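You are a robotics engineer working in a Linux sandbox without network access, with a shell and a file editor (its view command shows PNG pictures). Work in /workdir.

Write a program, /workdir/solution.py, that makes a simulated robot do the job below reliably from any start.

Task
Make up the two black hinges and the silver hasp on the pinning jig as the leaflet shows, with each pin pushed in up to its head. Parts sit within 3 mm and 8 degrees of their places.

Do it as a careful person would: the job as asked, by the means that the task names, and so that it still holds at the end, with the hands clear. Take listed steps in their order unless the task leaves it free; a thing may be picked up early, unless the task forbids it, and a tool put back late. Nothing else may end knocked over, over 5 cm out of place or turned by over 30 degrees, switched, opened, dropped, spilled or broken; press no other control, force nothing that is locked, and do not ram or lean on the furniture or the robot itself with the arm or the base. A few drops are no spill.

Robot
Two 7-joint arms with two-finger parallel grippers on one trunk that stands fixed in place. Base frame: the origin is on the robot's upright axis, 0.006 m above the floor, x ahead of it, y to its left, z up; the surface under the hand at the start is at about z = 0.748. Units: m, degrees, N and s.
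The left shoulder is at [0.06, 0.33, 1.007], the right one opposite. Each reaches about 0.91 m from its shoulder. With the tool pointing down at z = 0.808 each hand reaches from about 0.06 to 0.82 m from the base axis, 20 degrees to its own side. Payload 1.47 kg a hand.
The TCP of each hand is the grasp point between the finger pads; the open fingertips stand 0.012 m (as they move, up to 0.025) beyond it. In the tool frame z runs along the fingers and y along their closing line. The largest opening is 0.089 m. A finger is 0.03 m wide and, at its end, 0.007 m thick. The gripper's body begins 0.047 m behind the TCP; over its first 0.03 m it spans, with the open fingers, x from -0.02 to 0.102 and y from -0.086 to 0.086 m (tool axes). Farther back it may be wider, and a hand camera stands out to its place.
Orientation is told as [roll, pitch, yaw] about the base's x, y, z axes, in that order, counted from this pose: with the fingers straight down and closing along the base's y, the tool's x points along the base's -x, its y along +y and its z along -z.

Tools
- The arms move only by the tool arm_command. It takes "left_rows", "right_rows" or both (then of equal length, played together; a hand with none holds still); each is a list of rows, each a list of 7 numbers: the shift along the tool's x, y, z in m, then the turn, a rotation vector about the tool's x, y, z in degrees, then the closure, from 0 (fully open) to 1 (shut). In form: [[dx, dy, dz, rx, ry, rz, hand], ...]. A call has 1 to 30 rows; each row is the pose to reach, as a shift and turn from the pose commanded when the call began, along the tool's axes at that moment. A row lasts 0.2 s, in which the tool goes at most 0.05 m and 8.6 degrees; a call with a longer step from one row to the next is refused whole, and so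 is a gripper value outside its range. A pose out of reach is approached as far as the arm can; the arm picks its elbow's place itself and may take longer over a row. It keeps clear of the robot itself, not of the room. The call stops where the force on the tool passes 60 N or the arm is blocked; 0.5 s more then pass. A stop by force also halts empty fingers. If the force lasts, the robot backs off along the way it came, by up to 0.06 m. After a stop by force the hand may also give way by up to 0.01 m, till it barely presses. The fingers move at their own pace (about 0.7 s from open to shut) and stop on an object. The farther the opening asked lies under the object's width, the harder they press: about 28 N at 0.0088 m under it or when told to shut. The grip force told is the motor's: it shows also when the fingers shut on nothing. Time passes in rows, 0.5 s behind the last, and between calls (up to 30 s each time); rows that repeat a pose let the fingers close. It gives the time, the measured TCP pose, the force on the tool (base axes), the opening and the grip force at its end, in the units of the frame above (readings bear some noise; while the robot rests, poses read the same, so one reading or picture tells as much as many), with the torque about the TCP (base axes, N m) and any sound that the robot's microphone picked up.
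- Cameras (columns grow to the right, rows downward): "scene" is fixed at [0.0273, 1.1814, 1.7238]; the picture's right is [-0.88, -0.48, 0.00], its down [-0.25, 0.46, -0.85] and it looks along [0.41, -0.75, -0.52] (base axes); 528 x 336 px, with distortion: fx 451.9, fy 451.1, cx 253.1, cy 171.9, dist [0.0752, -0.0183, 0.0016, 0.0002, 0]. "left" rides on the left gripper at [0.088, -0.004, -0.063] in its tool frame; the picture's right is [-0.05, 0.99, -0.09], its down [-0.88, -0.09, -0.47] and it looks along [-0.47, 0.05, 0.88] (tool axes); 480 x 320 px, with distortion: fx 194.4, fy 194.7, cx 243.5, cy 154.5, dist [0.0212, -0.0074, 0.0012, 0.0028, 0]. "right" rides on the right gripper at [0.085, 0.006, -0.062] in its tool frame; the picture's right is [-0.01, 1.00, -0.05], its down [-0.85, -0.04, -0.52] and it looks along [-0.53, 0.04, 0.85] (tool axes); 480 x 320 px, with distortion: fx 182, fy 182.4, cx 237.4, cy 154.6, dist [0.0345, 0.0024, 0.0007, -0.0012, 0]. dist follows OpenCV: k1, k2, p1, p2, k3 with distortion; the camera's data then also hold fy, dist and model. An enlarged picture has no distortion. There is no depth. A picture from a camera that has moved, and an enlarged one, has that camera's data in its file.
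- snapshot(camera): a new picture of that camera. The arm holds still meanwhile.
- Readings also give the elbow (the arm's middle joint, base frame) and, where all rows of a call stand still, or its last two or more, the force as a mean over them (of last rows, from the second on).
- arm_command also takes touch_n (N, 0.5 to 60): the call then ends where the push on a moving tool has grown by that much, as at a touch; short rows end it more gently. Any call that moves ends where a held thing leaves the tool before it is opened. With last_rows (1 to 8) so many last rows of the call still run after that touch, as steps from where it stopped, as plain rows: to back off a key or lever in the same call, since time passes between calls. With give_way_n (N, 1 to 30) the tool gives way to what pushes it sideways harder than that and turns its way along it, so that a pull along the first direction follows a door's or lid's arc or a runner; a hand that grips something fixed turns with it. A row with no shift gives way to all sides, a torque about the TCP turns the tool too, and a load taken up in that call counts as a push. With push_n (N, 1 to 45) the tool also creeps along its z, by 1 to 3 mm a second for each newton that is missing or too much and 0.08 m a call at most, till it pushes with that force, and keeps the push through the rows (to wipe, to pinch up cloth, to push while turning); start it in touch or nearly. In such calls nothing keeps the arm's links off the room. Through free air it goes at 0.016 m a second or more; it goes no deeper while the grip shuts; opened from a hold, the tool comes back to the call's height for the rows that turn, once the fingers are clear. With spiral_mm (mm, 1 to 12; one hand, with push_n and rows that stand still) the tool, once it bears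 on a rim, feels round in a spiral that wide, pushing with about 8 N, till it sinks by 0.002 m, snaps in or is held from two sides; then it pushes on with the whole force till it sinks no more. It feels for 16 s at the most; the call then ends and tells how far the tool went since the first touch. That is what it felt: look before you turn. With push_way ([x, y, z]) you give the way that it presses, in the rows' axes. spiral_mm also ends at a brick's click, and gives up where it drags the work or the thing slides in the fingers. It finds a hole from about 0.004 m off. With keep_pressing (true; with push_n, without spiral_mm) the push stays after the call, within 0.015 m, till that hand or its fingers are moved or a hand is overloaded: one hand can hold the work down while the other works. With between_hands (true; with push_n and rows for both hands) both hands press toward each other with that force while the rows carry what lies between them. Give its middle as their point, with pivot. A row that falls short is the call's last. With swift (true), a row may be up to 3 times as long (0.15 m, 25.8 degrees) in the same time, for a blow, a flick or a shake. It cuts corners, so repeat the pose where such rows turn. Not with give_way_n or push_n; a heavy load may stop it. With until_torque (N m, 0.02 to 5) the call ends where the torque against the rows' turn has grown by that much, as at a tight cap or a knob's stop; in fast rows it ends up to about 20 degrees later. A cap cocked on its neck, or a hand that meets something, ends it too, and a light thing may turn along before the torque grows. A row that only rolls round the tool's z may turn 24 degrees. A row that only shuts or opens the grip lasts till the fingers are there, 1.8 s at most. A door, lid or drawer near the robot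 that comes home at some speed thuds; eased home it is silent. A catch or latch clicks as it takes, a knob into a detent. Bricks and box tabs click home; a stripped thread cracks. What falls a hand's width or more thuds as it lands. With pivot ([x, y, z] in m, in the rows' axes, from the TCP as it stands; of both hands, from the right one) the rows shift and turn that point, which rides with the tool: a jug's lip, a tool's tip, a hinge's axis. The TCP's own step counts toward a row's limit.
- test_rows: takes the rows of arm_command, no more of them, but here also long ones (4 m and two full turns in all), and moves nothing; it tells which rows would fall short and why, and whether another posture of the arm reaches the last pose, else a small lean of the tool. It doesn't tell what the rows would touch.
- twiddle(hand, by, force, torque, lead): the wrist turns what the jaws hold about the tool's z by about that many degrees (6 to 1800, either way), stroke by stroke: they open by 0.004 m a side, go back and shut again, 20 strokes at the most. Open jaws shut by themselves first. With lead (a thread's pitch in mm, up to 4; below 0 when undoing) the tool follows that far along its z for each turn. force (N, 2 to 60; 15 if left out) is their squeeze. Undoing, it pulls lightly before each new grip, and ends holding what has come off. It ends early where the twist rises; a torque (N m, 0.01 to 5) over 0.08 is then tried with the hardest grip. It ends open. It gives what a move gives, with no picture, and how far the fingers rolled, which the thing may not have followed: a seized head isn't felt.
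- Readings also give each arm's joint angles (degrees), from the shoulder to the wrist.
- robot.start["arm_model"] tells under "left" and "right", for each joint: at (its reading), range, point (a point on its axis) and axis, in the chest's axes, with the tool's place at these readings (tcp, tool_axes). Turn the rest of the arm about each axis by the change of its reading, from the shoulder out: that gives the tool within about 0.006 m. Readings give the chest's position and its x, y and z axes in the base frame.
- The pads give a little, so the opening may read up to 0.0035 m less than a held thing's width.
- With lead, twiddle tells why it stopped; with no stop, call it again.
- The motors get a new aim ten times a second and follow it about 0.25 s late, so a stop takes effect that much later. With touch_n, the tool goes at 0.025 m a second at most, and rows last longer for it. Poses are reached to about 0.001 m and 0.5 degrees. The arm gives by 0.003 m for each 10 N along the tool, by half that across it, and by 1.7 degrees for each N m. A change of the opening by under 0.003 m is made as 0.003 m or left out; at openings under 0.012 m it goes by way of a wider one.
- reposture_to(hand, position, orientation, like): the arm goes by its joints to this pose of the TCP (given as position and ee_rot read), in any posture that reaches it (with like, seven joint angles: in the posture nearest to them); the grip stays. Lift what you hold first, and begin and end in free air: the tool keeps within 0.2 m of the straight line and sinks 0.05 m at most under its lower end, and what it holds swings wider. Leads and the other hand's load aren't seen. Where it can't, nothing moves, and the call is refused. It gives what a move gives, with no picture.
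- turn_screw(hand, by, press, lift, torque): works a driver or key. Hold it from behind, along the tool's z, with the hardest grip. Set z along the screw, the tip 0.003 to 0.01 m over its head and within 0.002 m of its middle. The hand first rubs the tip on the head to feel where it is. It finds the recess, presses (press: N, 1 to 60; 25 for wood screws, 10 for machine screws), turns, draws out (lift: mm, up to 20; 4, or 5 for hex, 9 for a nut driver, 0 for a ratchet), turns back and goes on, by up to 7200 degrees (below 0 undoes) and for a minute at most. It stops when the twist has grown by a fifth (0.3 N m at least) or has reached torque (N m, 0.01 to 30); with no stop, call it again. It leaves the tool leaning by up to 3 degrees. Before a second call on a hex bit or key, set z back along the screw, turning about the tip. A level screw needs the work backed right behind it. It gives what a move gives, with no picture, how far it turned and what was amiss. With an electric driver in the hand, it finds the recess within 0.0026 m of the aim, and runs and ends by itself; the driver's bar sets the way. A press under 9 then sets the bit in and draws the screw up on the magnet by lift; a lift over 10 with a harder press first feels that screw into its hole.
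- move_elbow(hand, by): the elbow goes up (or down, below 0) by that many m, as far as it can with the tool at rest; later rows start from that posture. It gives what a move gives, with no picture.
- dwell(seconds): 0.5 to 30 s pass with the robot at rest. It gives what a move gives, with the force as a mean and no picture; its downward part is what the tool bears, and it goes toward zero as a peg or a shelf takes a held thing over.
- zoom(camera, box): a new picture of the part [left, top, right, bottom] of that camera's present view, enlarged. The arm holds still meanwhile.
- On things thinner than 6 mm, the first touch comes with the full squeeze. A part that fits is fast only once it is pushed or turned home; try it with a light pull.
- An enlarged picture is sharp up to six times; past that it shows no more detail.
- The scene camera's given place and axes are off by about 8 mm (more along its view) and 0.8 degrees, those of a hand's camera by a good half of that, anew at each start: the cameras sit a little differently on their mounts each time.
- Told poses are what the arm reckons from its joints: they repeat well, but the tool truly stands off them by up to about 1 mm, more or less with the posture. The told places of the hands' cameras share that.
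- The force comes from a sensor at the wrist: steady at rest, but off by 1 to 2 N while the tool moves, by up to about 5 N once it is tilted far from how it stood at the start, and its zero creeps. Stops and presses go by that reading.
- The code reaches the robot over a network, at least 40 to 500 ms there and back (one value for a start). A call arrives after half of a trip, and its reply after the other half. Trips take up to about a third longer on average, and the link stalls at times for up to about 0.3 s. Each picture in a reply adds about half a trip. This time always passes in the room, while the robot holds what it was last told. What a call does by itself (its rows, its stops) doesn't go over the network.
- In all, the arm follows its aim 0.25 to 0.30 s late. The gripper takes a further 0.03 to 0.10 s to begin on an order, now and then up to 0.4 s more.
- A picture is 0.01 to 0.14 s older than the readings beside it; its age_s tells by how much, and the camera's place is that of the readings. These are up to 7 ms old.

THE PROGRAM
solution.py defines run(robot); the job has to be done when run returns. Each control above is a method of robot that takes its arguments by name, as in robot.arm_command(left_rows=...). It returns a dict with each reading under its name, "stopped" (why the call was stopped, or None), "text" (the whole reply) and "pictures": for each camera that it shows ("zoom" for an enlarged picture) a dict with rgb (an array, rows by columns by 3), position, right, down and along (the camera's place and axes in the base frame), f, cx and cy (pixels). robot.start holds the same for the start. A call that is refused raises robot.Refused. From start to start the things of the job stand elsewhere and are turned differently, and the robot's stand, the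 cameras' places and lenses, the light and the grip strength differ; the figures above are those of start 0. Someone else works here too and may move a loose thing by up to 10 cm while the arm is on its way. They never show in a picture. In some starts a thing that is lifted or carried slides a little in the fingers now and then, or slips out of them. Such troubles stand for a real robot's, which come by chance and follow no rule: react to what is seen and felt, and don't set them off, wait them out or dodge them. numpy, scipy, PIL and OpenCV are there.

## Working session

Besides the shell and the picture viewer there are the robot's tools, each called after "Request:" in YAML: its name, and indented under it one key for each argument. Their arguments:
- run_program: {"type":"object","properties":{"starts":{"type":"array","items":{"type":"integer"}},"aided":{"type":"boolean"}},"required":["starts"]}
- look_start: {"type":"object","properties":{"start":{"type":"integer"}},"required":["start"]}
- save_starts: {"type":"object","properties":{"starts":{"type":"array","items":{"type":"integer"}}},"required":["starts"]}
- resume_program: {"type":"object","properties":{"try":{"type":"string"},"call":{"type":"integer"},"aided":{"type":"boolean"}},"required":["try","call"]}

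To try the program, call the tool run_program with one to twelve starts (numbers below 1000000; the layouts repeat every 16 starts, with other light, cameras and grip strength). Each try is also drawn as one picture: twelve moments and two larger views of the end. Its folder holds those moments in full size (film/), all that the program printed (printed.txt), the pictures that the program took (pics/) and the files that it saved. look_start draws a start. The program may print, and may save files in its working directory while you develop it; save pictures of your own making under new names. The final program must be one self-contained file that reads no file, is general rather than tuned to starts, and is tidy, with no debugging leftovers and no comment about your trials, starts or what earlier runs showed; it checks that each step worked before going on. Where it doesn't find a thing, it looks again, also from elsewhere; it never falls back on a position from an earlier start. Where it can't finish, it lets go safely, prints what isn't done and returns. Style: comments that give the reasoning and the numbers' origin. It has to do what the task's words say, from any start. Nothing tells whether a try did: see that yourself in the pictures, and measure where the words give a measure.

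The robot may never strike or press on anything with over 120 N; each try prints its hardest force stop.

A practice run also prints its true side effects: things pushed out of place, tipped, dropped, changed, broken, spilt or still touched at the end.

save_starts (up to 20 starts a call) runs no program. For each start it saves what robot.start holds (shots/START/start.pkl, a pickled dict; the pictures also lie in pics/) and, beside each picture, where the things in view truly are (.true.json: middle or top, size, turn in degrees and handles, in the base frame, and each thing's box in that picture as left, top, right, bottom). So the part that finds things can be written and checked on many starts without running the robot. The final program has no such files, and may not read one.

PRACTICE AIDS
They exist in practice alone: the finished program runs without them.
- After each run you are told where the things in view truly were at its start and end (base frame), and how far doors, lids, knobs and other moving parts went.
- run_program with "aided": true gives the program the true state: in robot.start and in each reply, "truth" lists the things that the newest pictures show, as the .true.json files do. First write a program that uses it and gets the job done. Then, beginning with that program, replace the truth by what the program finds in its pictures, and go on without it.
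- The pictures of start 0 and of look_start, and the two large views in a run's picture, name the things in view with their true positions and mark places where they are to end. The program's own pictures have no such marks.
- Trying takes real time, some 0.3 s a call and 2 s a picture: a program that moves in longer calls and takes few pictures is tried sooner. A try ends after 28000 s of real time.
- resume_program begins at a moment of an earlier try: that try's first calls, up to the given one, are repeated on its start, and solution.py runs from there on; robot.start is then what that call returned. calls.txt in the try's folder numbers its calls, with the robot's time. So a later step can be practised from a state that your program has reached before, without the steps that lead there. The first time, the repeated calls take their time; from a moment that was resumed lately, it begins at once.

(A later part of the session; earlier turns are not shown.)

```bash
cd /workdir && ls && ls src w && wc -l src/*.py && cat final.sh build.sh resume.sh
```

```text
__pycache__
build.sh
final.sh
pics
resume.sh
runs
shots
solution.py
src
start0
w
src:
base0.py
base1.py
collect.py
dbg.py
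dev_run.py
meas.py
meas2.py
meas_lib.py
mont.py
old_p6_v1.txt
p0_head.py
p1_geo.py
p2_shapes.py
p3_vision.py
p4_find.py
p5_arm.py
p6_job.py
p6_old.py
p7_run.py
show.py
t1.py
t2.py
x1.py
x_drop.py

w:
a.png
all.txt
all_left.png
all_right.png
all_scene.png
b1.png
b2.png
cat.py
drops.sh
ed.py
f.sh
fmounts.pkl
heights.pkl
jigs.pkl
joints.py
layouts.pkl
lib.py
log.txt
meas.pkl
mounts.pkl
o1.txt
o2.txt
ortho.py
pins.py
seats.py
sight17.pkl
sight18.pkl
sum.sh
t1.py
t10.py
t11.py
t12.py
t13.py
t14.py
t15.py
t2.py
t20.py
t21.py
t22.py
t23.py
t24.py
t25.py
t3.py
t4.py
t5.py
t6.py
t7.py
t8.py
t9.py
v.py
    23 src/base0.py
    66 src/base1.py
    40 src/collect.py
    74 src/dbg.py
    17 src/dev_run.py
    40 src/meas.py
    29 src/meas2.py
    84 src/meas_lib.py
    11 src/mont.py
     8 src/p0_head.py
    69 src/p1_geo.py
   286 src/p2_shapes.py
   255 src/p3_vision.py
   215 src/p4_find.py
   242 src/p5_arm.py
   826 src/p6_job.py
   522 src/p6_old.py
    10 src/p7_run.py
    15 src/show.py
    11 src/t1.py
     5 src/t2.py
    26 src/x1.py
    16 src/x_drop.py
  2890 total
#!/bin/bash
# final build: no hooks, log lines stripped -> solution.py
cd /workdir/src
cat p0_head.py p1_geo.py p2_shapes.py p3_vision.py p4_find.py p5_arm.py p6_job.py p7_run.py | grep -vE "^\s*(for b in found: )?log\(" > ../solution.py
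cd ..; python -m py_compile solution.py; python -m pyflakes solution.py 2>&1 | head; grep -nE "[^.]log\(|_STATE|_b\(" solution.py; awk 'length>100{print FILENAME": "FNR": "length}' solution.py | tr '\n' ' '; wc -l solution.py
#!/bin/bash
# dev build: library + hooks + job (+ extras) -> solution.py
cd /workdir/src
cat p1_geo.py p2_shapes.py p3_vision.py p4_find.py p5_arm.py dbg.py p6_job.py "$@" > ../solution.py
python -m py_compile ../solution.py
#!/bin/bash
# resume.sh RUN CALL [extra.py] : dev build that goes on from the job's saved state
cd /workdir
python - <<P
import pickle
S=pickle.load(open('runs/$1/states.pkl','rb')); print(sorted(S))
open('src/_resume.py','w').write('\n_RESUME=%r\n_CALLS=$2\n'%S[$2])
P
./build.sh _resume.py $3 dev_run.py
```

```bash
cd /workdir && cat src/p0_head.py src/p1_geo.py src/p2_shapes.py
```

```text
"""Makes up two black hinges and a silver hasp on the pinning jig, in the leaflet's order.

The hands' cameras find the jig and the parts by fitting their known shapes to the edges in the
pictures; a touch on the jig gives its height and the size of the kit. Each part is pinched, looked
at again over the jig and lowered into its place. Each pin is started with the fingers round its
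head and pushed home with a fingertip. Every step ends with a look at the result, and a part that
has been moved, has slid or has fallen is sought and taken again.
"""
import contextlib
import itertools

import cv2
import numpy as np
from scipy.spatial.transform import Rotation

# ---------------------------------------------------------------------------------------------
# Geometry. Lengths are in mm, angles in degrees, poses are 4 x 4 matrices in the base frame.
# ---------------------------------------------------------------------------------------------

X, Y, Z = np.eye(3)


def unit(v):
    return v / np.maximum(np.linalg.norm(v, axis=-1, keepdims=True), 1e-12)


def wrap(angle):
    return (angle + 180.0) % 360.0 - 180.0


def bearing(v):
    return np.degrees(np.arctan2(v[1], v[0]))


def shift(v):
    pose = np.eye(4)
    pose[:3, 3] = v
    return pose


def turn(rotvec, about=(0.0, 0.0, 0.0)):
    """The pose change that turns by a rotation vector about a point."""
    pose = np.eye(4)
    pose[:3, :3] = Rotation.from_rotvec(np.asarray(rotvec, float), degrees=True).as_matrix()
    pose[:3, 3] = about - pose[:3, :3] @ about
    return pose


def turn_between(a, b):
    """The rotation vector (base axes) that takes the axes of pose a to those of pose b."""
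    return Rotation.from_matrix(b[:3, :3] @ a[:3, :3].T).as_rotvec(degrees=True)


def swing(a, b):
    """The shortest rotation vector that takes direction a to direction b."""
    axis = np.cross(a, b)
    return unit(axis) * np.degrees(np.arctan2(np.linalg.norm(axis), a @ b))


def apply(pose, points):
    return np.asarray(points, float) @ pose[:3, :3].T + pose[:3, 3]


def inverse(pose):
    return np.linalg.inv(pose)


def norm(v):
    return float(np.linalg.norm(v))


def spread(reach, step):
    """Evenly spaced values from -reach to reach, with 0 among them."""
    count = int(np.ceil(reach / step))
    return np.linspace(-reach, reach, 2 * count + 1)


# ---------------------------------------------------------------------------------------------
# Shapes. The kit comes in different sizes, but all of it grows by one factor. Its measures are
# given for size 1, at which a leaf is 50 mm wide; they are the proportions that enlarged
# pictures of the parts show. The factor itself is measured on the jig at each start.
# ---------------------------------------------------------------------------------------------

SHEET = 2.4                       # thickness of all plates
KNUCKLE = 5.7                     # outer radius of a knuckle, and height of its axis
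LEAF_LENGTH, LEAF_HALF = 42.0, 25.0
HOLE_X, OUTER_HOLE_Y, INNER_HOLE_Y = 28.0, 16.0, 10.0
PEG_HEIGHT, POCKET_DEPTH = 7.0, 4.0
PITCH = 115.0                     # from one hinge axis to the next on the jig
SLOT_X = 70.0                     # from the hasp's axis to its slot, and so to the staple
LOOP_HALF, LOOP_TOP = 9.0, 26.4   # the staple's upright loop
PIN_LENGTH, HEAD_LENGTH, HEAD_RADIUS = 51.0, 13.7, 5.8
SHANK_LENGTH, SHANK_RADIUS = 47.4, 2.45   # a pin between its head and its tapered tip
NO_EDGES = np.zeros((0, 3)), np.zeros((0, 3))


def rounded_box(x0, x1, y0, y1, radius):
    """An anticlockwise outline; radius is one value, or one for each corner from (x1, y1) on."""
    points = []
    corners = [(x1, y1, 1, 1), (x0, y1, -1, 1), (x0, y0, -1, -1), (x1, y0, 1, -1)]
    for i, ((x, y, sx, sy), r) in enumerate(zip(corners, np.broadcast_to(radius, 4))):
        angles = np.radians(90 * i + np.linspace(0, 90, 13))
        points.append(np.c_[x - sx * r + r * np.cos(angles), y - sy * r + r * np.sin(angles)])
    return np.vstack(points)


def ring(x, y, radius):
    return rounded_box(x - radius, x + radius, y - radius, y + radius, radius)


def along_outline(outline, spacing):
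    """Evenly spaced points on a closed outline, with their tangents."""
    closed = np.vstack([outline, outline[:1]])
    run = np.r_[0, np.cumsum(np.linalg.norm(np.diff(closed, axis=0), axis=1) + 1e-9)]
    count = max(12, int(run[-1] / spacing))
    marks = (np.arange(count) + 0.5) * run[-1] / count

    def at(s):
        return np.column_stack([np.interp(s, run, column) for column in closed.T])

    return at(marks), unit(at(marks + 0.2) - at(marks - 0.2))


class Plate:
    """A convex outline with holes, between two heights of its own frame."""

    def __init__(self, outline, low, high, holes=(), frame=np.eye(4), hides=True, spacing=1.2):
        loops = [along_outline(outline, spacing)] + [along_outline(h[::-1], 1.0) for h in holes]
        self.points, self.tangents = (np.vstack(part) for part in zip(*loops))
        self.low, self.high, self.frame, self.hides = low, high, frame, hides
        self.hull = apply(frame, [[*p, z] for p in outline[::2] for z in (low, high)])

    def edges(self, eye, blur, dark):
        """Points and tangents of the edges seen from eye.

        A wall that is seen has two edges. Where they lie closer than blur, they merge into the
        stronger one: the outer one for a dark part, the rim of the face for a bright one.
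        """
        eye = apply(inverse(self.frame), eye)
        near, far = (self.high, self.low) if eye[2] > self.low else (self.low, self.high)
        flat = np.zeros(len(self.points))
        rim, foot = np.c_[self.points, flat + near], np.c_[self.points, flat + far]
        tangents = np.c_[self.tangents, flat]
        wall = (np.cross(tangents, Z) * unit(eye - rim)).sum(1) * (self.high - self.low)
        merged = (wall > 0) & (wall < blur)
        use_rim = ~(merged & dark)
        use_foot = (wall >= blur) | (merged & dark)
        return (apply(self.frame, np.vstack([rim[use_rim], foot[use_foot]])),
                np.vstack([tangents[use_rim], tangents[use_foot]]) @ self.frame[:3, :3].T)


class Turned:
    """A convex solid of revolution about the z of its own frame; profile lists (z, radius)."""

    hides = True

    def __init__(self, profile, frame, bright_end=False):
        self.profile, self.frame, self.bright_end = np.array(profile, float), frame, bright_end
        angles = np.radians(np.arange(0, 360, 20))
        self.hull = apply(frame, [[r * np.cos(a), r * np.sin(a), z]
                                  for z, r in profile for a in angles])

    def edges(self, eye, blur, dark):
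        """Points and anticlockwise tangents of the outline seen from eye, and of a bright end."""
        eye = apply(inverse(self.frame), eye)
        steps = unit(np.diff(self.profile, axis=0))
        faces = np.vstack([[-1, 0], np.c_[-steps[:, 1], steps[:, 0]], [1, 0]])
        points, tangents = [], []
        for i, (z, r) in enumerate(self.profile):
            angles = np.linspace(0, 2 * np.pi, max(12, int(6 * r)), endpoint=False)
            radial = np.c_[np.cos(angles), np.sin(angles), 0 * angles]
            circle = r * radial + z * Z
            before, after = (((f[0] * Z + f[1] * radial) * (eye - circle)).sum(1) > 0
                             for f in faces[i:i + 2])
            keep = before != after
            if self.bright_end and i == len(steps):
                keep |= after
            points.append(circle[keep])
            tangents.append(np.cross(Z, radial)[keep])
        for (z0, r0), (z1, r1) in zip(self.profile, self.profile[1:]):
            cosine = (r0 + (r1 - r0) / (z1 - z0) * (eye[2] - z0)) / max(norm(eye[:2]), 1e-6)
            count = int((z1 - z0) / 1.0)
            if abs(cosine) < 1 and count:
                for angle in np.arctan2(eye[1], eye[0]) + np.arccos(cosine) * np.array([1, -1]):
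                    radial = np.array([np.cos(angle), np.sin(angle), 0])
                    a, b = r0 * radial + z0 * Z, r1 * radial + z1 * Z
                    points.append(a + np.outer((np.arange(count) + 0.5) / count, b - a))
                    tangents.append(np.tile(unit(b - a), (count, 1)))
        points, tangents = np.vstack(points), np.vstack(tangents)
        outward = points - Z * self.profile[[0, -1], 0].mean()
        tangents *= np.sign((np.cross(tangents, eye - points) * outward).sum(1, keepdims=True))
        return apply(self.frame, points), tangents @ self.frame[:3, :3].T


class Block:
    """A box that hides what lies behind it, but whose own edges aren't used."""

    hides = True

    def __init__(self, xs, ys, zs):
        self.hull = np.array(list(itertools.product(xs, ys, zs)), float)

    def edges(self, eye, blur, dark):
        return NO_EDGES


class Slab:
    """A convex outline in x and z, between two values of y, that shows only its silhouette."""

    hides = True

    def __init__(self, outline, ys):
        self.hull = np.array([[x, y, z] for x, z in outline[::2] for y in ys])

    def edges(self, eye, blur, dark):
        rays = self.hull - eye
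        rays = apply(turn(swing(rays.mean(0), Z)), rays)
        order = cv2.convexHull(np.float32(rays[:, :2] / rays[:, 2:]), returnPoints=False)
        return along_outline(self.hull[order.ravel()], 0.5)


class Shifted:
    """A piece of a part, as a piece of the jig that the part lies on."""

    def __init__(self, piece, offset, dark):
        self.piece, self.offset, self.dark = piece, np.array(offset), dark
        self.hull, self.hides = piece.hull + offset, piece.hides

    def edges(self, eye, blur, dark):
        points, tangents = self.piece.edges(eye - self.offset, blur, self.dark)
        return points + self.offset, tangents


class Shape:
    def __init__(self, name, colour, pieces):
        self.name, self.colour, self.pieces = name, colour, pieces
        self.hull = np.vstack([piece.hull for piece in pieces])
        self.middle = (self.hull.min(0) + self.hull.max(0)) / 2


class Body:
    """A shape with a pose and a size; support is the share of its edges that a picture showed."""

    def __init__(self, shape, pose, size=1.0, support=0.0):
        self.shape, self.pose, self.size, self.support = shape, pose, size, support

    def at(self, points):
        return apply(self.pose, self.size * np.asarray(points, float))

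    def local(self, points):
        return apply(inverse(self.pose), points) / self.size

    def moved(self, change):
        return Body(self.shape, change @ self.pose, self.size, self.support)

    def covers(self, point, margin):
        """Whether the point lies within the margin of the body, as seen from above."""
        half = np.ptp(self.shape.hull, axis=0) / 2 + margin / self.size
        return bool((np.abs(self.local(point) - self.shape.middle) < half)[:2].all())

    def overlaps(self, other):
        return self.covers(other.middle, 8.0) or other.covers(self.middle, 8.0)

    @property
    def middle(self):
        return self.at(self.shape.middle)

    @property
    def tilt(self):
        return norm(swing(Z, self.pose[:3, 2]))

    @property
    def corners(self):
        return self.at(self.shape.hull)


# Every part's axes are those of the jig once the part is in its place: x along the jig towards
# the pocket, y the way the pins go in, z up. A leaf's origin lies under the middle of its
# hinge axis, the staple's under its middle, a pin's on its axis where the head begins.
ALONG_Y = turn([-90, 0, 0])
UPRIGHT = turn([90, 0, 0])


def leaf_shape(name, colour, side, length, half_width, hole_y, knuckles, slots=()):
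    x0, x1 = sorted([6.3 * side, length * side])
    holes = [ring(HOLE_X * side, y, 2.9) for y in (-hole_y, hole_y)] + list(slots)
    pieces = [Plate(rounded_box(x0, x1, -half_width, half_width, 2.0), 0.0, SHEET, holes)]
    for y0, y1 in knuckles:
        profile = [(y0, KNUCKLE - 0.5), (y0 + 0.5, KNUCKLE), (y1 - 0.5, KNUCKLE),
                   (y1, KNUCKLE - 0.5)]
        pieces.append(Turned(profile, shift([0, 0, KNUCKLE]) @ ALONG_Y))
        pieces.append(Block([2.0 * side, 8.0 * side], [y0 + 0.5, y1 - 0.5], [0.0, SHEET]))
    return Shape(name, colour, pieces)


END_KNUCKLES, MIDDLE_KNUCKLE = [(-LEAF_HALF, -11.2), (11.2, LEAF_HALF)], [(-10.3, 10.3)]
OUTER = leaf_shape("outer hinge leaf", "black", -1, LEAF_LENGTH, LEAF_HALF, OUTER_HOLE_Y,
                   END_KNUCKLES)
HASP = leaf_shape("outer hasp leaf", "silver", -1, LEAF_LENGTH, LEAF_HALF, OUTER_HOLE_Y,
                  END_KNUCKLES)
INNER = leaf_shape("inner hinge leaf", "black", 1, LEAF_LENGTH, LEAF_HALF, INNER_HOLE_Y,
                   MIDDLE_KNUCKLE)
STRAP = leaf_shape("hasp strap", "silver", 1, 94.0, 17.0, INNER_HOLE_Y, MIDDLE_KNUCKLE,
                   [rounded_box(SLOT_X - 10.2, SLOT_X + 10.2, -2.4, 2.4, 0.0)])
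STAPLE = Shape("staple", "silver", [
    Plate(rounded_box(-14, 14, -19, 19, 3.0), 0.0, SHEET, [ring(0, y, 2.1) for y in (-12, 12)],
          hides=False),
    Plate(rounded_box(-LOOP_HALF, LOOP_HALF, SHEET, LOOP_TOP, [LOOP_HALF, LOOP_HALF, 0, 0]),
          -1.5, 1.5, [ring(0, LOOP_TOP - LOOP_HALF, 4.3)], UPRIGHT)])
PIN = Shape("pin", "brass", [
    Turned([(-HEAD_LENGTH, 3.85), (-11.6, HEAD_RADIUS), (-0.5, HEAD_RADIUS), (0, 5.3)], ALONG_Y),
    Turned([(0, SHANK_RADIUS), (SHANK_LENGTH, SHANK_RADIUS), (PIN_LENGTH, 1.0)], ALONG_Y)])


def unrolled(body):
    """A pin's roll means nothing; it is told with its x axis level."""
    if body.shape is not PIN:
        return body
    pose = body.pose.copy()
    pose[:3, 0] = unit(np.cross(pose[:3, 1], Z))
    pose[:3, 2] = np.cross(pose[:3, 0], pose[:3, 1])
    return Body(PIN, pose, body.size, body.support)


# The jig's origin lies on its top, under the middle hinge. Its near side is flush with the
# leaves, so that the pins' heads hang free.
JIG_X, JIG_Y, JIG_HEIGHT = (-170.0, 225.0), (-LEAF_HALF, 40.0), 32.0
PEG_PLACES = [(joint * PITCH + x, side * y) for joint in (-1, 0, 1) for side in (-1, 1)
              for x, y in ((-HOLE_X, OUTER_HOLE_Y), (HOLE_X, INNER_HOLE_Y))]
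JIG = Shape("jig", "wood", [
    Plate(rounded_box(*JIG_X, *JIG_Y, 0.0), 0.0, 0.0,
          [rounded_box(PITCH + SLOT_X - 14.55, PITCH + SLOT_X + 14.55, -19.55, 19.55, 0.0)],
          hides=False, spacing=3.0),
    *[Turned([(0, 2.6), (2.6, 2.6), (5.0, 2.15), (PEG_HEIGHT, 1.15)], shift([x, y, 0]), True)
      for x, y in PEG_PLACES]])

# The fingers, in the tool frame.
FULL_OPENING = 88.9
PAD_HALF, FINGER_THICKNESS = 15.0, 7.0


def fingertip_reach(opening):
    """How far the tips stand beyond the TCP: they swing on links 55 mm long, from the 12 mm of
    the open hand to 25 mm at the most, as the robot's description has it."""
    return np.sqrt(55.0 ** 2 - (opening / 2 - 9.0) ** 2) - 30.0


def finger_shape(opening):
    """Each finger is a pad, a plate behind it and a rib, and hangs on a link. The measures are
    those of its silhouette; z counts from the tip and y outwards from the pad's face."""
    tip, pieces = fingertip_reach(opening), []
    for side in (-1, 1):
        for half, end, radius, ys in [(14.83, -1.0, 3.5, (0.04, 2.1)),
                                      (15.63, -1.74, 0.5, (1.56, 7.0)),
                                      (7.5, -10.65, 0.5, (5.0, 14.0))]:
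            pieces.append(Slab(rounded_box(-half, half, tip - 38, tip + end, radius),
                               side * (opening / 2 + np.array(ys))))
        for half, end, ys in [(15.0, -36.0, (0.0, 7.0)), (14.0, -36.0, (5.0, 18.5))]:
            pieces.append(Block([-half, half], side * (opening / 2 + np.array(ys)),
                                [tip - 70, tip + end]))
    return Shape("fingers", "black", pieces)
```

```bash
cd /workdir && cat src/p3_vision.py src/p4_find.py
```

```text
# ---------------------------------------------------------------------------------------------
# Measuring with pictures: a body's edges are projected, and its pose is changed until they lie
# on the edges that the picture shows.
# ---------------------------------------------------------------------------------------------

DIRECTIONS = 24   # edge normals are sorted into steps of 15 degrees


class Picture:
    """An enlarged (and so undistorted) picture of a hand's camera."""

    def __init__(self, data, tool, mount, opening):
        self.rgb = data["rgb"].astype(np.float32)
        self.f, self.centre = float(data["f"]), np.array([data["cx"], data["cy"]], float)
        self.limit = np.array(self.rgb.shape[1::-1]) - 1
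        self.fingers, self.cache = Body(finger_shape(opening), tool), {}
        self.locate(tool, mount)
        clear = np.ones(self.rgb.shape[:2], np.uint8)
        for piece in self.fingers.shape.pieces:
            corners = self.project(self.fingers.at(piece.hull))
            cv2.fillConvexPoly(clear, cv2.convexHull(corners.astype(np.int32)), 0)
        clear[[0, -1]] = clear[:, [0, -1]] = 0
        self.clearance = cv2.distanceTransform(clear, cv2.DIST_L2, 3)   # to fingers and border

    def locate(self, tool, mount):
        self.tool, self.camera, self.fingers.pose = tool, tool @ mount, tool

    @property
    def eye(self):
        return self.camera[:3, 3]

    def project(self, points):
        seen = (points - self.eye) @ self.camera[:3, :3]
        return self.f * seen[..., :2] / np.maximum(seen[..., 2:], 1.0) + self.centre

    def pixel_size(self, point):
        return max((point - self.eye) @ self.camera[:3, 2], 20.0) / self.f

    def holds(self, pixels, margin=3):
        return ((pixels >= margin) & (pixels <= self.limit - margin)).all(-1)

    def meets(self, corners):
        pixels = self.project(corners)
        return (pixels.max(0) > 0).all() and (pixels.min(0) < self.limit).all()

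    def covered(self, pixels, corners, margin):
        """Which pixels lie in the picture of the convex solid with these corners."""
        hull = cv2.convexHull(self.project(corners).astype(np.float32))[:, 0].astype(float)
        sides = unit(np.roll(hull, -1, axis=0) - hull)
        outward = np.vstack([np.c_[sides[:, 1], -sides[:, 0]], np.eye(2), -np.eye(2)])
        return (pixels @ outward.T < (hull @ outward.T).max(0) + margin).all(-1)

    def contrast(self, colour):
        """The channels in which things of this colour stand out, in units of their grain.

        Brass is hardly brighter than wood and carries streaks of light, but nothing else is so
        poor in blue. For all else, brightness and both colour differences are used.
        """
        key = colour == "brass"
        if key not in self.cache:
            r, g, b = cv2.split(cv2.GaussianBlur(self.rgb, (0, 0), 0.9 if key else 0.7))
            if key:
                channels = (600 * (0.3 * r + 0.7 * g - b) / (r + g + b + 60))[..., None]
            else:
                channels = np.dstack([(r + g + b) / 3, r - g, (r + g) / 2 - b])
                channels *= 100 / max(np.median(channels[..., 0]), 30.0)
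            grain = np.median(np.linalg.norm(np.diff(channels, axis=1), axis=2))
            self.cache[key] = np.ascontiguousarray(channels / max(grain, 1.0), np.float32)
        return self.cache[key]

    def edge_maps(self, colour, blur):
        """For each direction of the normal, how much each pixel looks like such an edge."""
        key = (colour == "brass", round(blur, 1))
        if key not in self.cache:
            self.cache[key] = edge_maps(self.contrast(colour), key[1])
        return self.cache[key]


def edge_maps(channels, blur):
    smooth = cv2.GaussianBlur(channels, (0, 0), blur).reshape(channels.shape)
    gy, gx = np.gradient(smooth * np.float32(np.hypot(blur, 1.0)), axis=(0, 1))
    xx, xy, yy = (gx * gx).sum(2), (gx * gy).sum(2), (gy * gy).sum(2)
    energy = xx + yy + 1e-6
    strength = energy / (energy + 16.0)   # an edge of four times the grain counts half
    maps = []
    for angle in np.arange(DIRECTIONS) * 2 * np.pi / DIRECTIONS:
        c, s = float(np.cos(angle)), float(np.sin(angle))
        agreement = np.maximum(2 * (c * c * xx + 2 * c * s * xy + s * s * yy) / energy - 1, 0)
        if channels.shape[2] == 1:   # brass: the one channel must fall on the way out
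            agreement *= c * gx[..., 0] + s * gy[..., 0] < 0
        maps.append(strength * agreement ** 2)
    return np.array(maps, np.float32)


def direction_index(normals):
    angles = np.arctan2(normals[..., 1], normals[..., 0])
    return np.round(angles * DIRECTIONS / (2 * np.pi)).astype(int) % DIRECTIONS


def visible_edges(body, picture, others=()):
    """The body's edge points that nothing hides: (points, pixels, outward normals there)."""
    if body.shape.name == "fingers":   # each picture has its own opening
        body = Body(picture.fingers.shape, body.pose)
    pixel = picture.pixel_size(body.middle)
    eye, dark = body.local(picture.eye), body.shape.colour == "black"
    pieces = [piece for piece in body.shape.pieces if picture.meets(body.at(piece.hull))]
    found = [piece.edges(eye, 3 * pixel / body.size, dark) for piece in pieces] or [NO_EDGES]
    owner = np.concatenate([np.full(len(p), i) for i, (p, _) in enumerate(found)])
    points, tangents = (np.vstack(part) for part in zip(*found))
    pixels = picture.project(body.at(points))
    run = picture.project(body.at(points + 0.1 * tangents)) - pixels
    keep, margin = picture.holds(pixels), 2.0 + 0.5 / pixel
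    if body.shape.name != "fingers":
        keep[keep] = picture.clearance[tuple(pixels[keep, ::-1].astype(int).T)] > margin
    for i, piece in enumerate(pieces):
        if piece.hides:
            keep &= (owner == i) | ~picture.covered(pixels, body.at(piece.hull), 0.5)
    for other in others:
        if picture.meets(other.corners):
            for piece in other.shape.pieces:
                keep &= ~picture.covered(pixels, other.at(piece.hull), margin)
    return body.at(points[keep]), pixels[keep], unit(np.c_[-run[keep, 1], run[keep, 0]])


def nearest_edges(picture, colour, pixels, normals, reach):
    """For each pixel, the way along its normal to the likeliest edge, and that edge's weight."""
    channels = picture.contrast(colour)
    way = np.arange(-reach - 1.0, reach + 1.01, 0.25)
    lines = []
    for aside in (-1.5, 0.0, 1.5):
        start = pixels + aside * np.c_[normals[:, 1], -normals[:, 0]]
        grid = (start[:, None] + way[None, :, None] * normals[:, None]).astype(np.float32)
        values = cv2.remap(channels, grid, None, cv2.INTER_CUBIC, borderMode=cv2.BORDER_REPLICATE)
        lines.append(values.reshape(len(pixels), len(way), -1))
    profile = sum(lines) / 3
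    fall, way = profile[:, :-4] - profile[:, 4:], way[3:-3]
    slope = np.maximum(fall[..., 0], 0) if colour == "brass" else np.linalg.norm(fall, axis=2)
    before, here, after = slope[:, :-2], slope[:, 1:-1], slope[:, 2:]
    crosswise = np.linalg.norm(lines[2] - lines[0], axis=2)[:, 3:-3] / 3
    strength = ((here >= after) & (here > before) & (here > 1.5 * crosswise)) * here ** 2
    strength /= here ** 2 + max(9.0, 0.04 * np.median(here.max(1)) ** 2)
    best = (np.arange(len(pixels)), (strength * np.exp(-0.5 * (way / reach) ** 2)).argmax(1))
    bend = np.minimum(before[best] - 2 * here[best] + after[best], -1e-6)
    between = np.clip(0.125 * (before[best] - after[best]) / bend, -0.125, 0.125)
    return way[best[1]] + between, strength[best]


def best_of(body, picture, changes, step, others=()):
    """The body under that one of the pose changes with which its edges match the picture best."""
    points, _, normals = visible_edges(body, picture, others)
    if len(points) < 10:
        return body
    every = max(1, len(points) // 150)
    points, normals = points[::every], normals[::every]
    blur = float(np.clip(0.5 * step / picture.pixel_size(body.middle), 0.6, 3.0))
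    maps = picture.edge_maps(body.shape.colour, blur)
    changes = np.asarray(changes)
    tried = points @ changes[:, :3, :3].transpose(0, 2, 1) + changes[:, None, :3, 3]
    pixels = np.clip(np.round(picture.project(tried)).astype(int), 0, picture.limit)
    scores = maps[direction_index(normals), pixels[..., 1], pixels[..., 0]].mean(1)
    return body.moved(changes[scores.argmax()])


def combined(turns, *shifts):
    """All pose changes that are made up of one of the turns and one shift out of each list."""
    sums = np.zeros((1, 3))
    for options in shifts:
        sums = (sums[:, None] + np.asarray(options)[None]).reshape(-1, 3)
    changes = np.repeat(np.asarray(turns)[:, None], len(sums), axis=1)
    changes[..., :3, 3] += sums
    return changes.reshape(-1, 4, 4)


def search_level(body, picture, reach, yaw, height=0.0, others=()):
    """Tries the body at other places, headings and heights (along the line of sight)."""
    step = max(1.0, picture.pixel_size(body.middle))
    sight = body.middle - picture.eye
    lever = np.linalg.norm(body.corners - body.middle, axis=1).max()
    turns = [turn(a * Z, body.middle) for a in spread(yaw, np.degrees(1.3 * step / lever))]
    changes = combined(turns, np.outer(spread(reach, step), X), np.outer(spread(reach, step), Y),
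                       np.outer(spread(height, step * norm(sight) / lever), sight / sight[2]))
    return best_of(body, picture, changes, step, others)


def edge_equations(body, picture, others, reach):
    """Each edge point's miss (pixels) and weight, and how the miss changes with the body's shift
    (mm), its turn about its middle (degrees), its growth (a fraction) and its glare (pixels):
    a bright face spreads over all its edges, into its holes as well as outwards."""
    points, pixels, normals = visible_edges(body, picture, others)
    if not len(points):
        return np.zeros(0), np.zeros(0), np.zeros((0, 8))
    miss, weight = nearest_edges(picture, body.shape.colour, pixels, normals, reach)
    axes = picture.camera[:3, :3]
    depth = (points - picture.eye) @ axes[:, 2]
    pull = np.c_[picture.f * normals, -((pixels - picture.centre) * normals).sum(1)]
    pull = pull @ axes.T / depth[:, None]
    lever = points - body.middle
    return miss, weight, np.c_[pull, np.radians(np.cross(lever, pull)), (lever * pull).sum(1),
                               np.ones(len(miss))]


def fit(body, pictures, others=(), height=10.0, tilt=0.0, yaw=10.0, grow=0.0, reach=5.0):
    """The body fitted to the pictures' edges, which are sought up to reach pixels away.

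    height (mm), tilt, yaw (degrees) and grow (a fraction) tell how unsure the given body is in
    these respects; 0 keeps them as they are.
    """
    doubt = np.maximum([10.0, 10.0, height, tilt, tilt, yaw, grow, 0.3], 1e-6)
    total, support = np.zeros(8), 0.0
    least = max(1.5, 0.5 / min(picture.pixel_size(body.middle) for picture in pictures))
    for now in np.r_[np.geomspace(max(reach, 1.5 * least), least, 7), least]:
        found = [edge_equations(body, picture, others, now) for picture in pictures]
        miss, weight, slopes = (np.concatenate(part) for part in zip(*found))
        if len(miss) < 20:
            return Body(body.shape, body.pose, body.size, 0.0)
        miss = miss - total[7]
        near = np.maximum(0.9, 0.25 * np.linalg.norm(slopes[:, :3], axis=1))   # pixels, or 0.25 mm
        support = float(np.mean((np.abs(miss) < near) & (weight > 0.3)))
        step = np.zeros(8)
        for _ in range(3):   # misses beyond a third of the reach count less and less
            trust = weight / (1 + ((miss - slopes @ step) / (now / 3)) ** 2) ** 2
            step = np.linalg.solve(slopes.T @ (slopes * trust[:, None]) + np.diag(doubt ** -2),
                                   slopes.T @ (miss * trust) - total / doubt ** 2)
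        total += step
        middle = body.middle
        body = Body(body.shape, turn(step[3:6]) @ body.pose, body.size * (1 + step[6]))
        body = body.moved(shift(middle + step[:3] - body.middle))
    body.support = support
    return body


def refit(body, pictures, others=()):
    """The body fitted to the pictures. One picture tells height and tilt only to about a
    millimetre and three degrees, so they are changed only where that fits clearly better."""
    kept = fit(body, pictures, others, height=0.2)
    free = fit(fit(body, pictures, others, tilt=8.0, reach=12.0), pictures, others, tilt=8.0)
    return free if free.support > kept.support + 0.1 else kept


def true_mount(pictures, mount):
    """Where the camera really sits on the hand, from pictures of the fingers; None if they don't
    show it. The told place is off by about 4 mm, and by more along the view: three times that
    is searched across the view and five times along it."""
    for picture in pictures:
        picture.locate(np.eye(4), mount)
    fingers, (right, down, along) = pictures[0].fingers, mount[:3, :3].T
    for across, deep, step in ((12.0, 20.0, 1.0), (1.5, 4.0, 0.4)):
        changes = combined([np.eye(4)], np.outer(spread(across, step), right),
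                           np.outer(spread(across, step), down),
                           np.outer(spread(deep, 2 * step), along))
        fingers = best_of(fingers, pictures[0], changes, step)
    fingers = fit(fit(fingers, pictures, yaw=0.0, reach=8.0), pictures, tilt=0.05, yaw=0.05)
    return inverse(fingers.pose) @ mount if fingers.support > 0.6 else None


# ---------------------------------------------------------------------------------------------
# Finding things: pictures are laid flat on a level plane and searched for colours and outlines.
# ---------------------------------------------------------------------------------------------

WORK_X, WORK_Y = (280.0, 960.0), (-760.0, 760.0)   # all of the table that the hands can get at
REST_HEIGHT = {OUTER: 23.0, INNER: 23.0, STRAP: 23.0, PIN: 26.0, STAPLE: 3.0}   # over the table


def level_grid(height, step, xs=WORK_X, ys=WORK_Y):
    """Points of a level plane: x grows with the column, y with the row."""
    x, y = np.meshgrid(np.arange(*xs, step), np.arange(*ys, step))
    return np.dstack([x, y, np.full(x.shape, height)])


def laid_flat(picture, values, grid):
    """The picture's values at the grid's points, and how well it shows each (0 for not at all)."""
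    pixels = picture.project(grid).astype(np.float32)
    return (cv2.remap(values, pixels, None, cv2.INTER_LINEAR, borderMode=cv2.BORDER_REPLICATE),
            cv2.remap(np.maximum(picture.clearance - 4, 0), pixels, None, cv2.INTER_LINEAR))


def tints(picture):
    """Brightness, redness and yellowness as logarithms, counted from the picture's commonest
    colour. That is the table's, so the camera's own cast and exposure drop out."""
    if "tints" not in picture.cache:
        r, g, b = cv2.split(np.log(cv2.GaussianBlur(picture.rgb, (0, 0), 0.7) + 8))
        values = np.dstack([(r + g + b) / 3, r - g, g - b])
        greener = values[..., 1] <= np.median(values[..., 1])
        picture.cache["tints"] = values - np.median(values[greener], axis=0)
    return picture.cache["tints"]


def mosaic(pictures, grid):
    """The tints at the grid's points, and which of the points any picture shows."""
    views = [laid_flat(picture, tints(picture), grid) for picture in pictures]
    total = sum(clear for _, clear in views)
    blend = sum(values * clear[..., None] for values, clear in views)
    return blend / np.maximum(total, 1e-6)[..., None], total > 0


def table_height(pictures):
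    """The height at which the overlapping pictures agree best on the marks of the table's top."""
    top = min(picture.tool[2, 3] for picture in pictures)
    heights = np.arange(top - 480, top - 150, 3.0)
    marks = []
    for picture in pictures:
        values = tints(picture)[..., :2]
        detail = cv2.GaussianBlur(values, (0, 0), 2.0) - cv2.GaussianBlur(values, (0, 0), 8.0)
        marks.append(np.tanh(detail / np.median(np.abs(detail), axis=(0, 1)) / 2))
    scores = []
    for height in heights:
        grid = level_grid(height, 6.0)
        views = [laid_flat(picture, values, grid) for picture, values in zip(pictures, marks)]
        stack = np.array([values * (clear > 0)[..., None] for values, clear in views])
        count = sum(clear > 0 for _, clear in views)
        agreement = (stack.sum(0) ** 2 - (stack ** 2).sum(0)).sum()
        scores.append(agreement / np.sqrt((count * (count - 1)).sum() + 1))
    return float(heights[np.argmax(scores)])


def bare_spots(pictures, table, radius):
    """Points of the table between the arms with nothing near them, barest first. Boards are
    brighter than the table and redder; its own blotches are too, but they are small."""
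    step = 4.0
    grid = level_grid(table, step, (300.0, 700.0), (-300.0, 300.0))
    colours, shown = mosaic(pictures, grid)
    odd = np.where(shown, np.linalg.norm(cv2.GaussianBlur(colours, (0, 0), 2.5), axis=2), 9.0)
    disc = cv2.getStructuringElement(cv2.MORPH_ELLIPSE, (2 * int(radius / step) + 1,) * 2)
    odd = cv2.dilate(odd, disc, borderValue=9.0)[::8, ::8].ravel()
    order = np.argsort(odd)
    return grid[::8, ::8].reshape(-1, 3)[order[odd[order] < odd.min() + 0.1]]


def find_jig(pictures, table):
    """The jig is the reddest long bar on the table; its pegs and pocket tell which way round."""
    step, length, found = 2.0, JIG_X[1] - JIG_X[0], []
    grid = level_grid(table + JIG_HEIGHT, step)
    redness = cv2.GaussianBlur(mosaic(pictures, grid)[0][..., 1], (0, 0), 1.0)
    disc = cv2.getStructuringElement(cv2.MORPH_ELLIPSE, (13, 13))   # drops the table's blotches
    redness = cv2.morphologyEx(redness, cv2.MORPH_OPEN, disc)
    for level in (0.55, 0.65, 0.75, 0.85):
        mask = np.uint8(redness > level * redness.max())
        for contour in cv2.findContours(mask, cv2.RETR_EXTERNAL, cv2.CHAIN_APPROX_SIMPLE)[0]:
            centre, sides, angle = cv2.minAreaRect(contour)
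            size = step * max(sides) / length
            if not (0.75 < size < 1.3 and 4.5 * min(sides) < max(sides) < 8 * min(sides)):
                continue
            middle = grid[0, 0] + step * np.array([*centre, 0.0])
            for heading in angle + 90 * (sides[1] > sides[0]) + np.array([0, 180]):
                jig = Body(JIG, shift(middle) @ turn(heading * Z) @ shift(-size * JIG.middle), size)
                for reach in (7.0, 3.0):
                    jig = fit(jig, pictures, grow=0.05, reach=reach)
                found.append(jig)
    best = max(found, key=lambda jig: jig.support, default=None)
    return best if best and best.support > 0.4 else None


def sightings(shape, size, picture, height, count, posture=np.eye(4)):
    """The places, at this height, where the picture looks most like the shape seen from above."""
    step = 1.2 if shape in (PIN, STAPLE) else 1.6
    centre = shape.middle * [1, 1, 0] + (shape is not PIN) * SHEET * Z
    plane = height + centre[2] * size
    frame = np.array([[0, 0], [1, 0], [0, 1], [1, 1]]) * picture.limit
    rays = np.c_[(frame - picture.centre) / picture.f, np.ones(4)] @ picture.camera[:3, :3].T
    reach = picture.eye + rays * (plane - picture.eye[2]) / np.minimum(rays[:, 2:], -0.6)
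    grid = level_grid(plane, step, *zip(reach.min(0)[:2], reach.max(0)[:2]))
    finer = step / picture.pixel_size(grid.mean((0, 1)))
    contrast = cv2.GaussianBlur(picture.contrast(shape.colour), (0, 0), 0.4 * finer)
    channels, clear = laid_flat(picture, contrast, grid)
    maps = edge_maps(np.atleast_3d(channels) / max(finer, 1.0) ** 0.5, 0.6) * (clear > 0)

    eye = apply(inverse(posture), [0.1, 0.1, 1e4])
    points, tangents = (np.vstack(part) for part in zip(
        *[piece.edges(eye, 1.0, False) for piece in shape.pieces]))
    low = np.flatnonzero((points[:, 2] < KNUCKLE + 2) | (eye[2] < 0))   # tops shift with the view
    low = low[np.linspace(0, len(low) - 1, 64).astype(int)]
    points = apply(posture, points[low] - centre) * size / step
    normals = np.cross(apply(posture, tangents[low]), Z)
    rim, (rows, columns) = int(np.abs(points).max() * 1.5) + 1, clear.shape
    maps = np.pad(maps, [(0, 0), (rim, rim), (rim, rim)])
    best, heading = np.zeros((2, rows, columns), np.float32)
    for yaw in np.arange(0.0, 360.0, 5.0):
        score = np.zeros_like(best)
        offsets = np.round(apply(turn(yaw * Z), points)).astype(int) + rim
        for (x, y, _), way in zip(offsets, direction_index(apply(turn(yaw * Z), normals))):
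            score += maps[way, y:y + rows, x:x + columns]
        heading[score > best], best = yaw, np.maximum(best, score)

    found = []
    while len(found) < count and best.max() > 0.25 * len(points):
        row, column = np.unravel_index(best.argmax(), best.shape)
        cv2.circle(best, (int(column), int(row)), int(15 / step), 0.0, -1)
        # The outlines are nearly the same end for end, so both ways round are fitted.
        tries = [Body(shape, shift(grid[row, column]) @ turn((heading[row, column] + half) * Z)
                      @ posture @ shift(-size * centre), size) for half in (0, 180)]
        tries = [fit(body, [picture], height=3.0, reach=max(3.0, 2.5 * finer)) for body in tries]
        found.append(judged(max(tries, key=lambda body: body.support), picture))
    return found


def judged(body, picture):
    """The sighting with less support where it is cut off or has the wrong colour, and an outer
    leaf named by its brightness."""
    def sample(values, points):
        columns, rows = np.clip(picture.project(points) + 0.5, 0, picture.limit).astype(int).T
        return values[rows, columns]

    shape = body.shape
    if shape is PIN:   # yellower than both sides, at the head and along the shank
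        left, own, right = (sample(tints(picture), body.at([[x, y, 0] for y in (-9, -5, 15, 30)]))
                            @ [0, 0.3, 1] for x in (-11, 0, 11))
        excess = own - np.maximum(left, right)
        coloured = excess[:2].mean() > 0.1 and excess[2:].mean() > 0.0 and own.mean() > 0.12
    else:
        spots = body.at([[shape.middle[0] + x, y, SHEET] for x in (-6, 6) for y in (-7, 7)])
        r, g, b = np.median(sample(picture.rgb, spots), axis=0) + 8
        # Seen from straight above, flat faces mirror the light: black ones are then as bright as
        # the table and silver ones 2.5 times that. From 30 degrees aside both are half as bright.
        slant = norm(swing(picture.eye - body.middle, Z)) + 2 * min(body.tilt, 180 - body.tilt)
        brightness = np.median(sample(tints(picture), spots)[:, 0])
        silver = brightness > np.interp(slant, [5, 30], [0.4, -0.15])
        if shape in (OUTER, HASP):
            shape = HASP if silver else OUTER
        # Steel is grey but for the camera's cast; wood has about twice as much red as blue.
        coloured = r / b < 1.45 and g / b < 1.3 and silver == (shape.colour == "silver")
    shown = np.mean(sample(picture.clearance, body.corners) > 2)
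    return Body(shape, body.pose, body.size,
                body.support * (0.5 + 0.5 * shown) * (1.0 if coloured else 0.7))


def distinct(bodies, least):
    """The best of each group of sightings that lie on one another, best first."""
    kept = []
    for body in sorted(bodies, key=lambda body: -body.support):
        if body.support > least and not any(body.overlaps(other) for other in kept):
            kept.append(body)
    return kept


def find_parts(pictures, size, table):
    """The parts that lie level on their rests."""
    return distinct([body for picture in pictures for shape, height in REST_HEIGHT.items()
                     for body in sightings(shape, size, picture, table + height * size, 4)], 0.55)


def fallen_postures(shape):
    """How a part may lie after a fall: leaning on something, or on another face."""
    if shape is PIN:
        return [turn(angle * X) for angle in (-30, -15, 15, 30)]
    if shape is STAPLE:   # on its side, it rests on an edge of its plate and on its loop
        return [turn(rotvec) for rotvec in (20 * X, 20 * Y, 126 * X, 107 * Y)]
    leaning = [turn(angle * unit(np.array([x, y, 0.0]))) for angle in (17, 34)
               for x, y in itertools.product((-1, 0, 1), repeat=2) if x or y]
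    # Upside down, a leaf rests on its knuckle and its far edge.
    far = max(shape.hull[:, 0], key=abs)
    over = turn((180 - np.degrees((2 * KNUCKLE - SHEET) / far)) * Y)
    return leaning + [turn(25 * axis) @ over for axis in (0 * X, X, -X, Y, -Y)]


def find_loose(pictures, shape, size, table, postures):
    """Parts of this shape at any height, from two pictures: what is sighted in one is slid along
    the line of sight until it matches the other too."""
    found = []
    heights = (0.0, 12.0, 24.0, 34.0) if len(postures) == 1 else (8.0, 28.0)
    for (first, second), posture, height in itertools.product(
            (pictures, pictures[::-1]), postures, heights):
        for body in sightings(shape, size, first, table + height * size, 3, posture):
            if body.support > 0.4:
                sight = np.outer(spread(30.0, 1.5), unit(body.middle - first.eye))
                body = best_of(body, second, combined([np.eye(4)], sight), 1.5)
                level = fit(body, pictures)
                free = fit(fit(body, pictures, tilt=10.0), pictures, tilt=10.0, reach=3.0)
                found.append(judged(unrolled(free if free.support > level.support + 0.06
                                             else level), first))
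    return distinct([body for body in found if body.corners[:, 2].min() > table - 8], 0.65)
```

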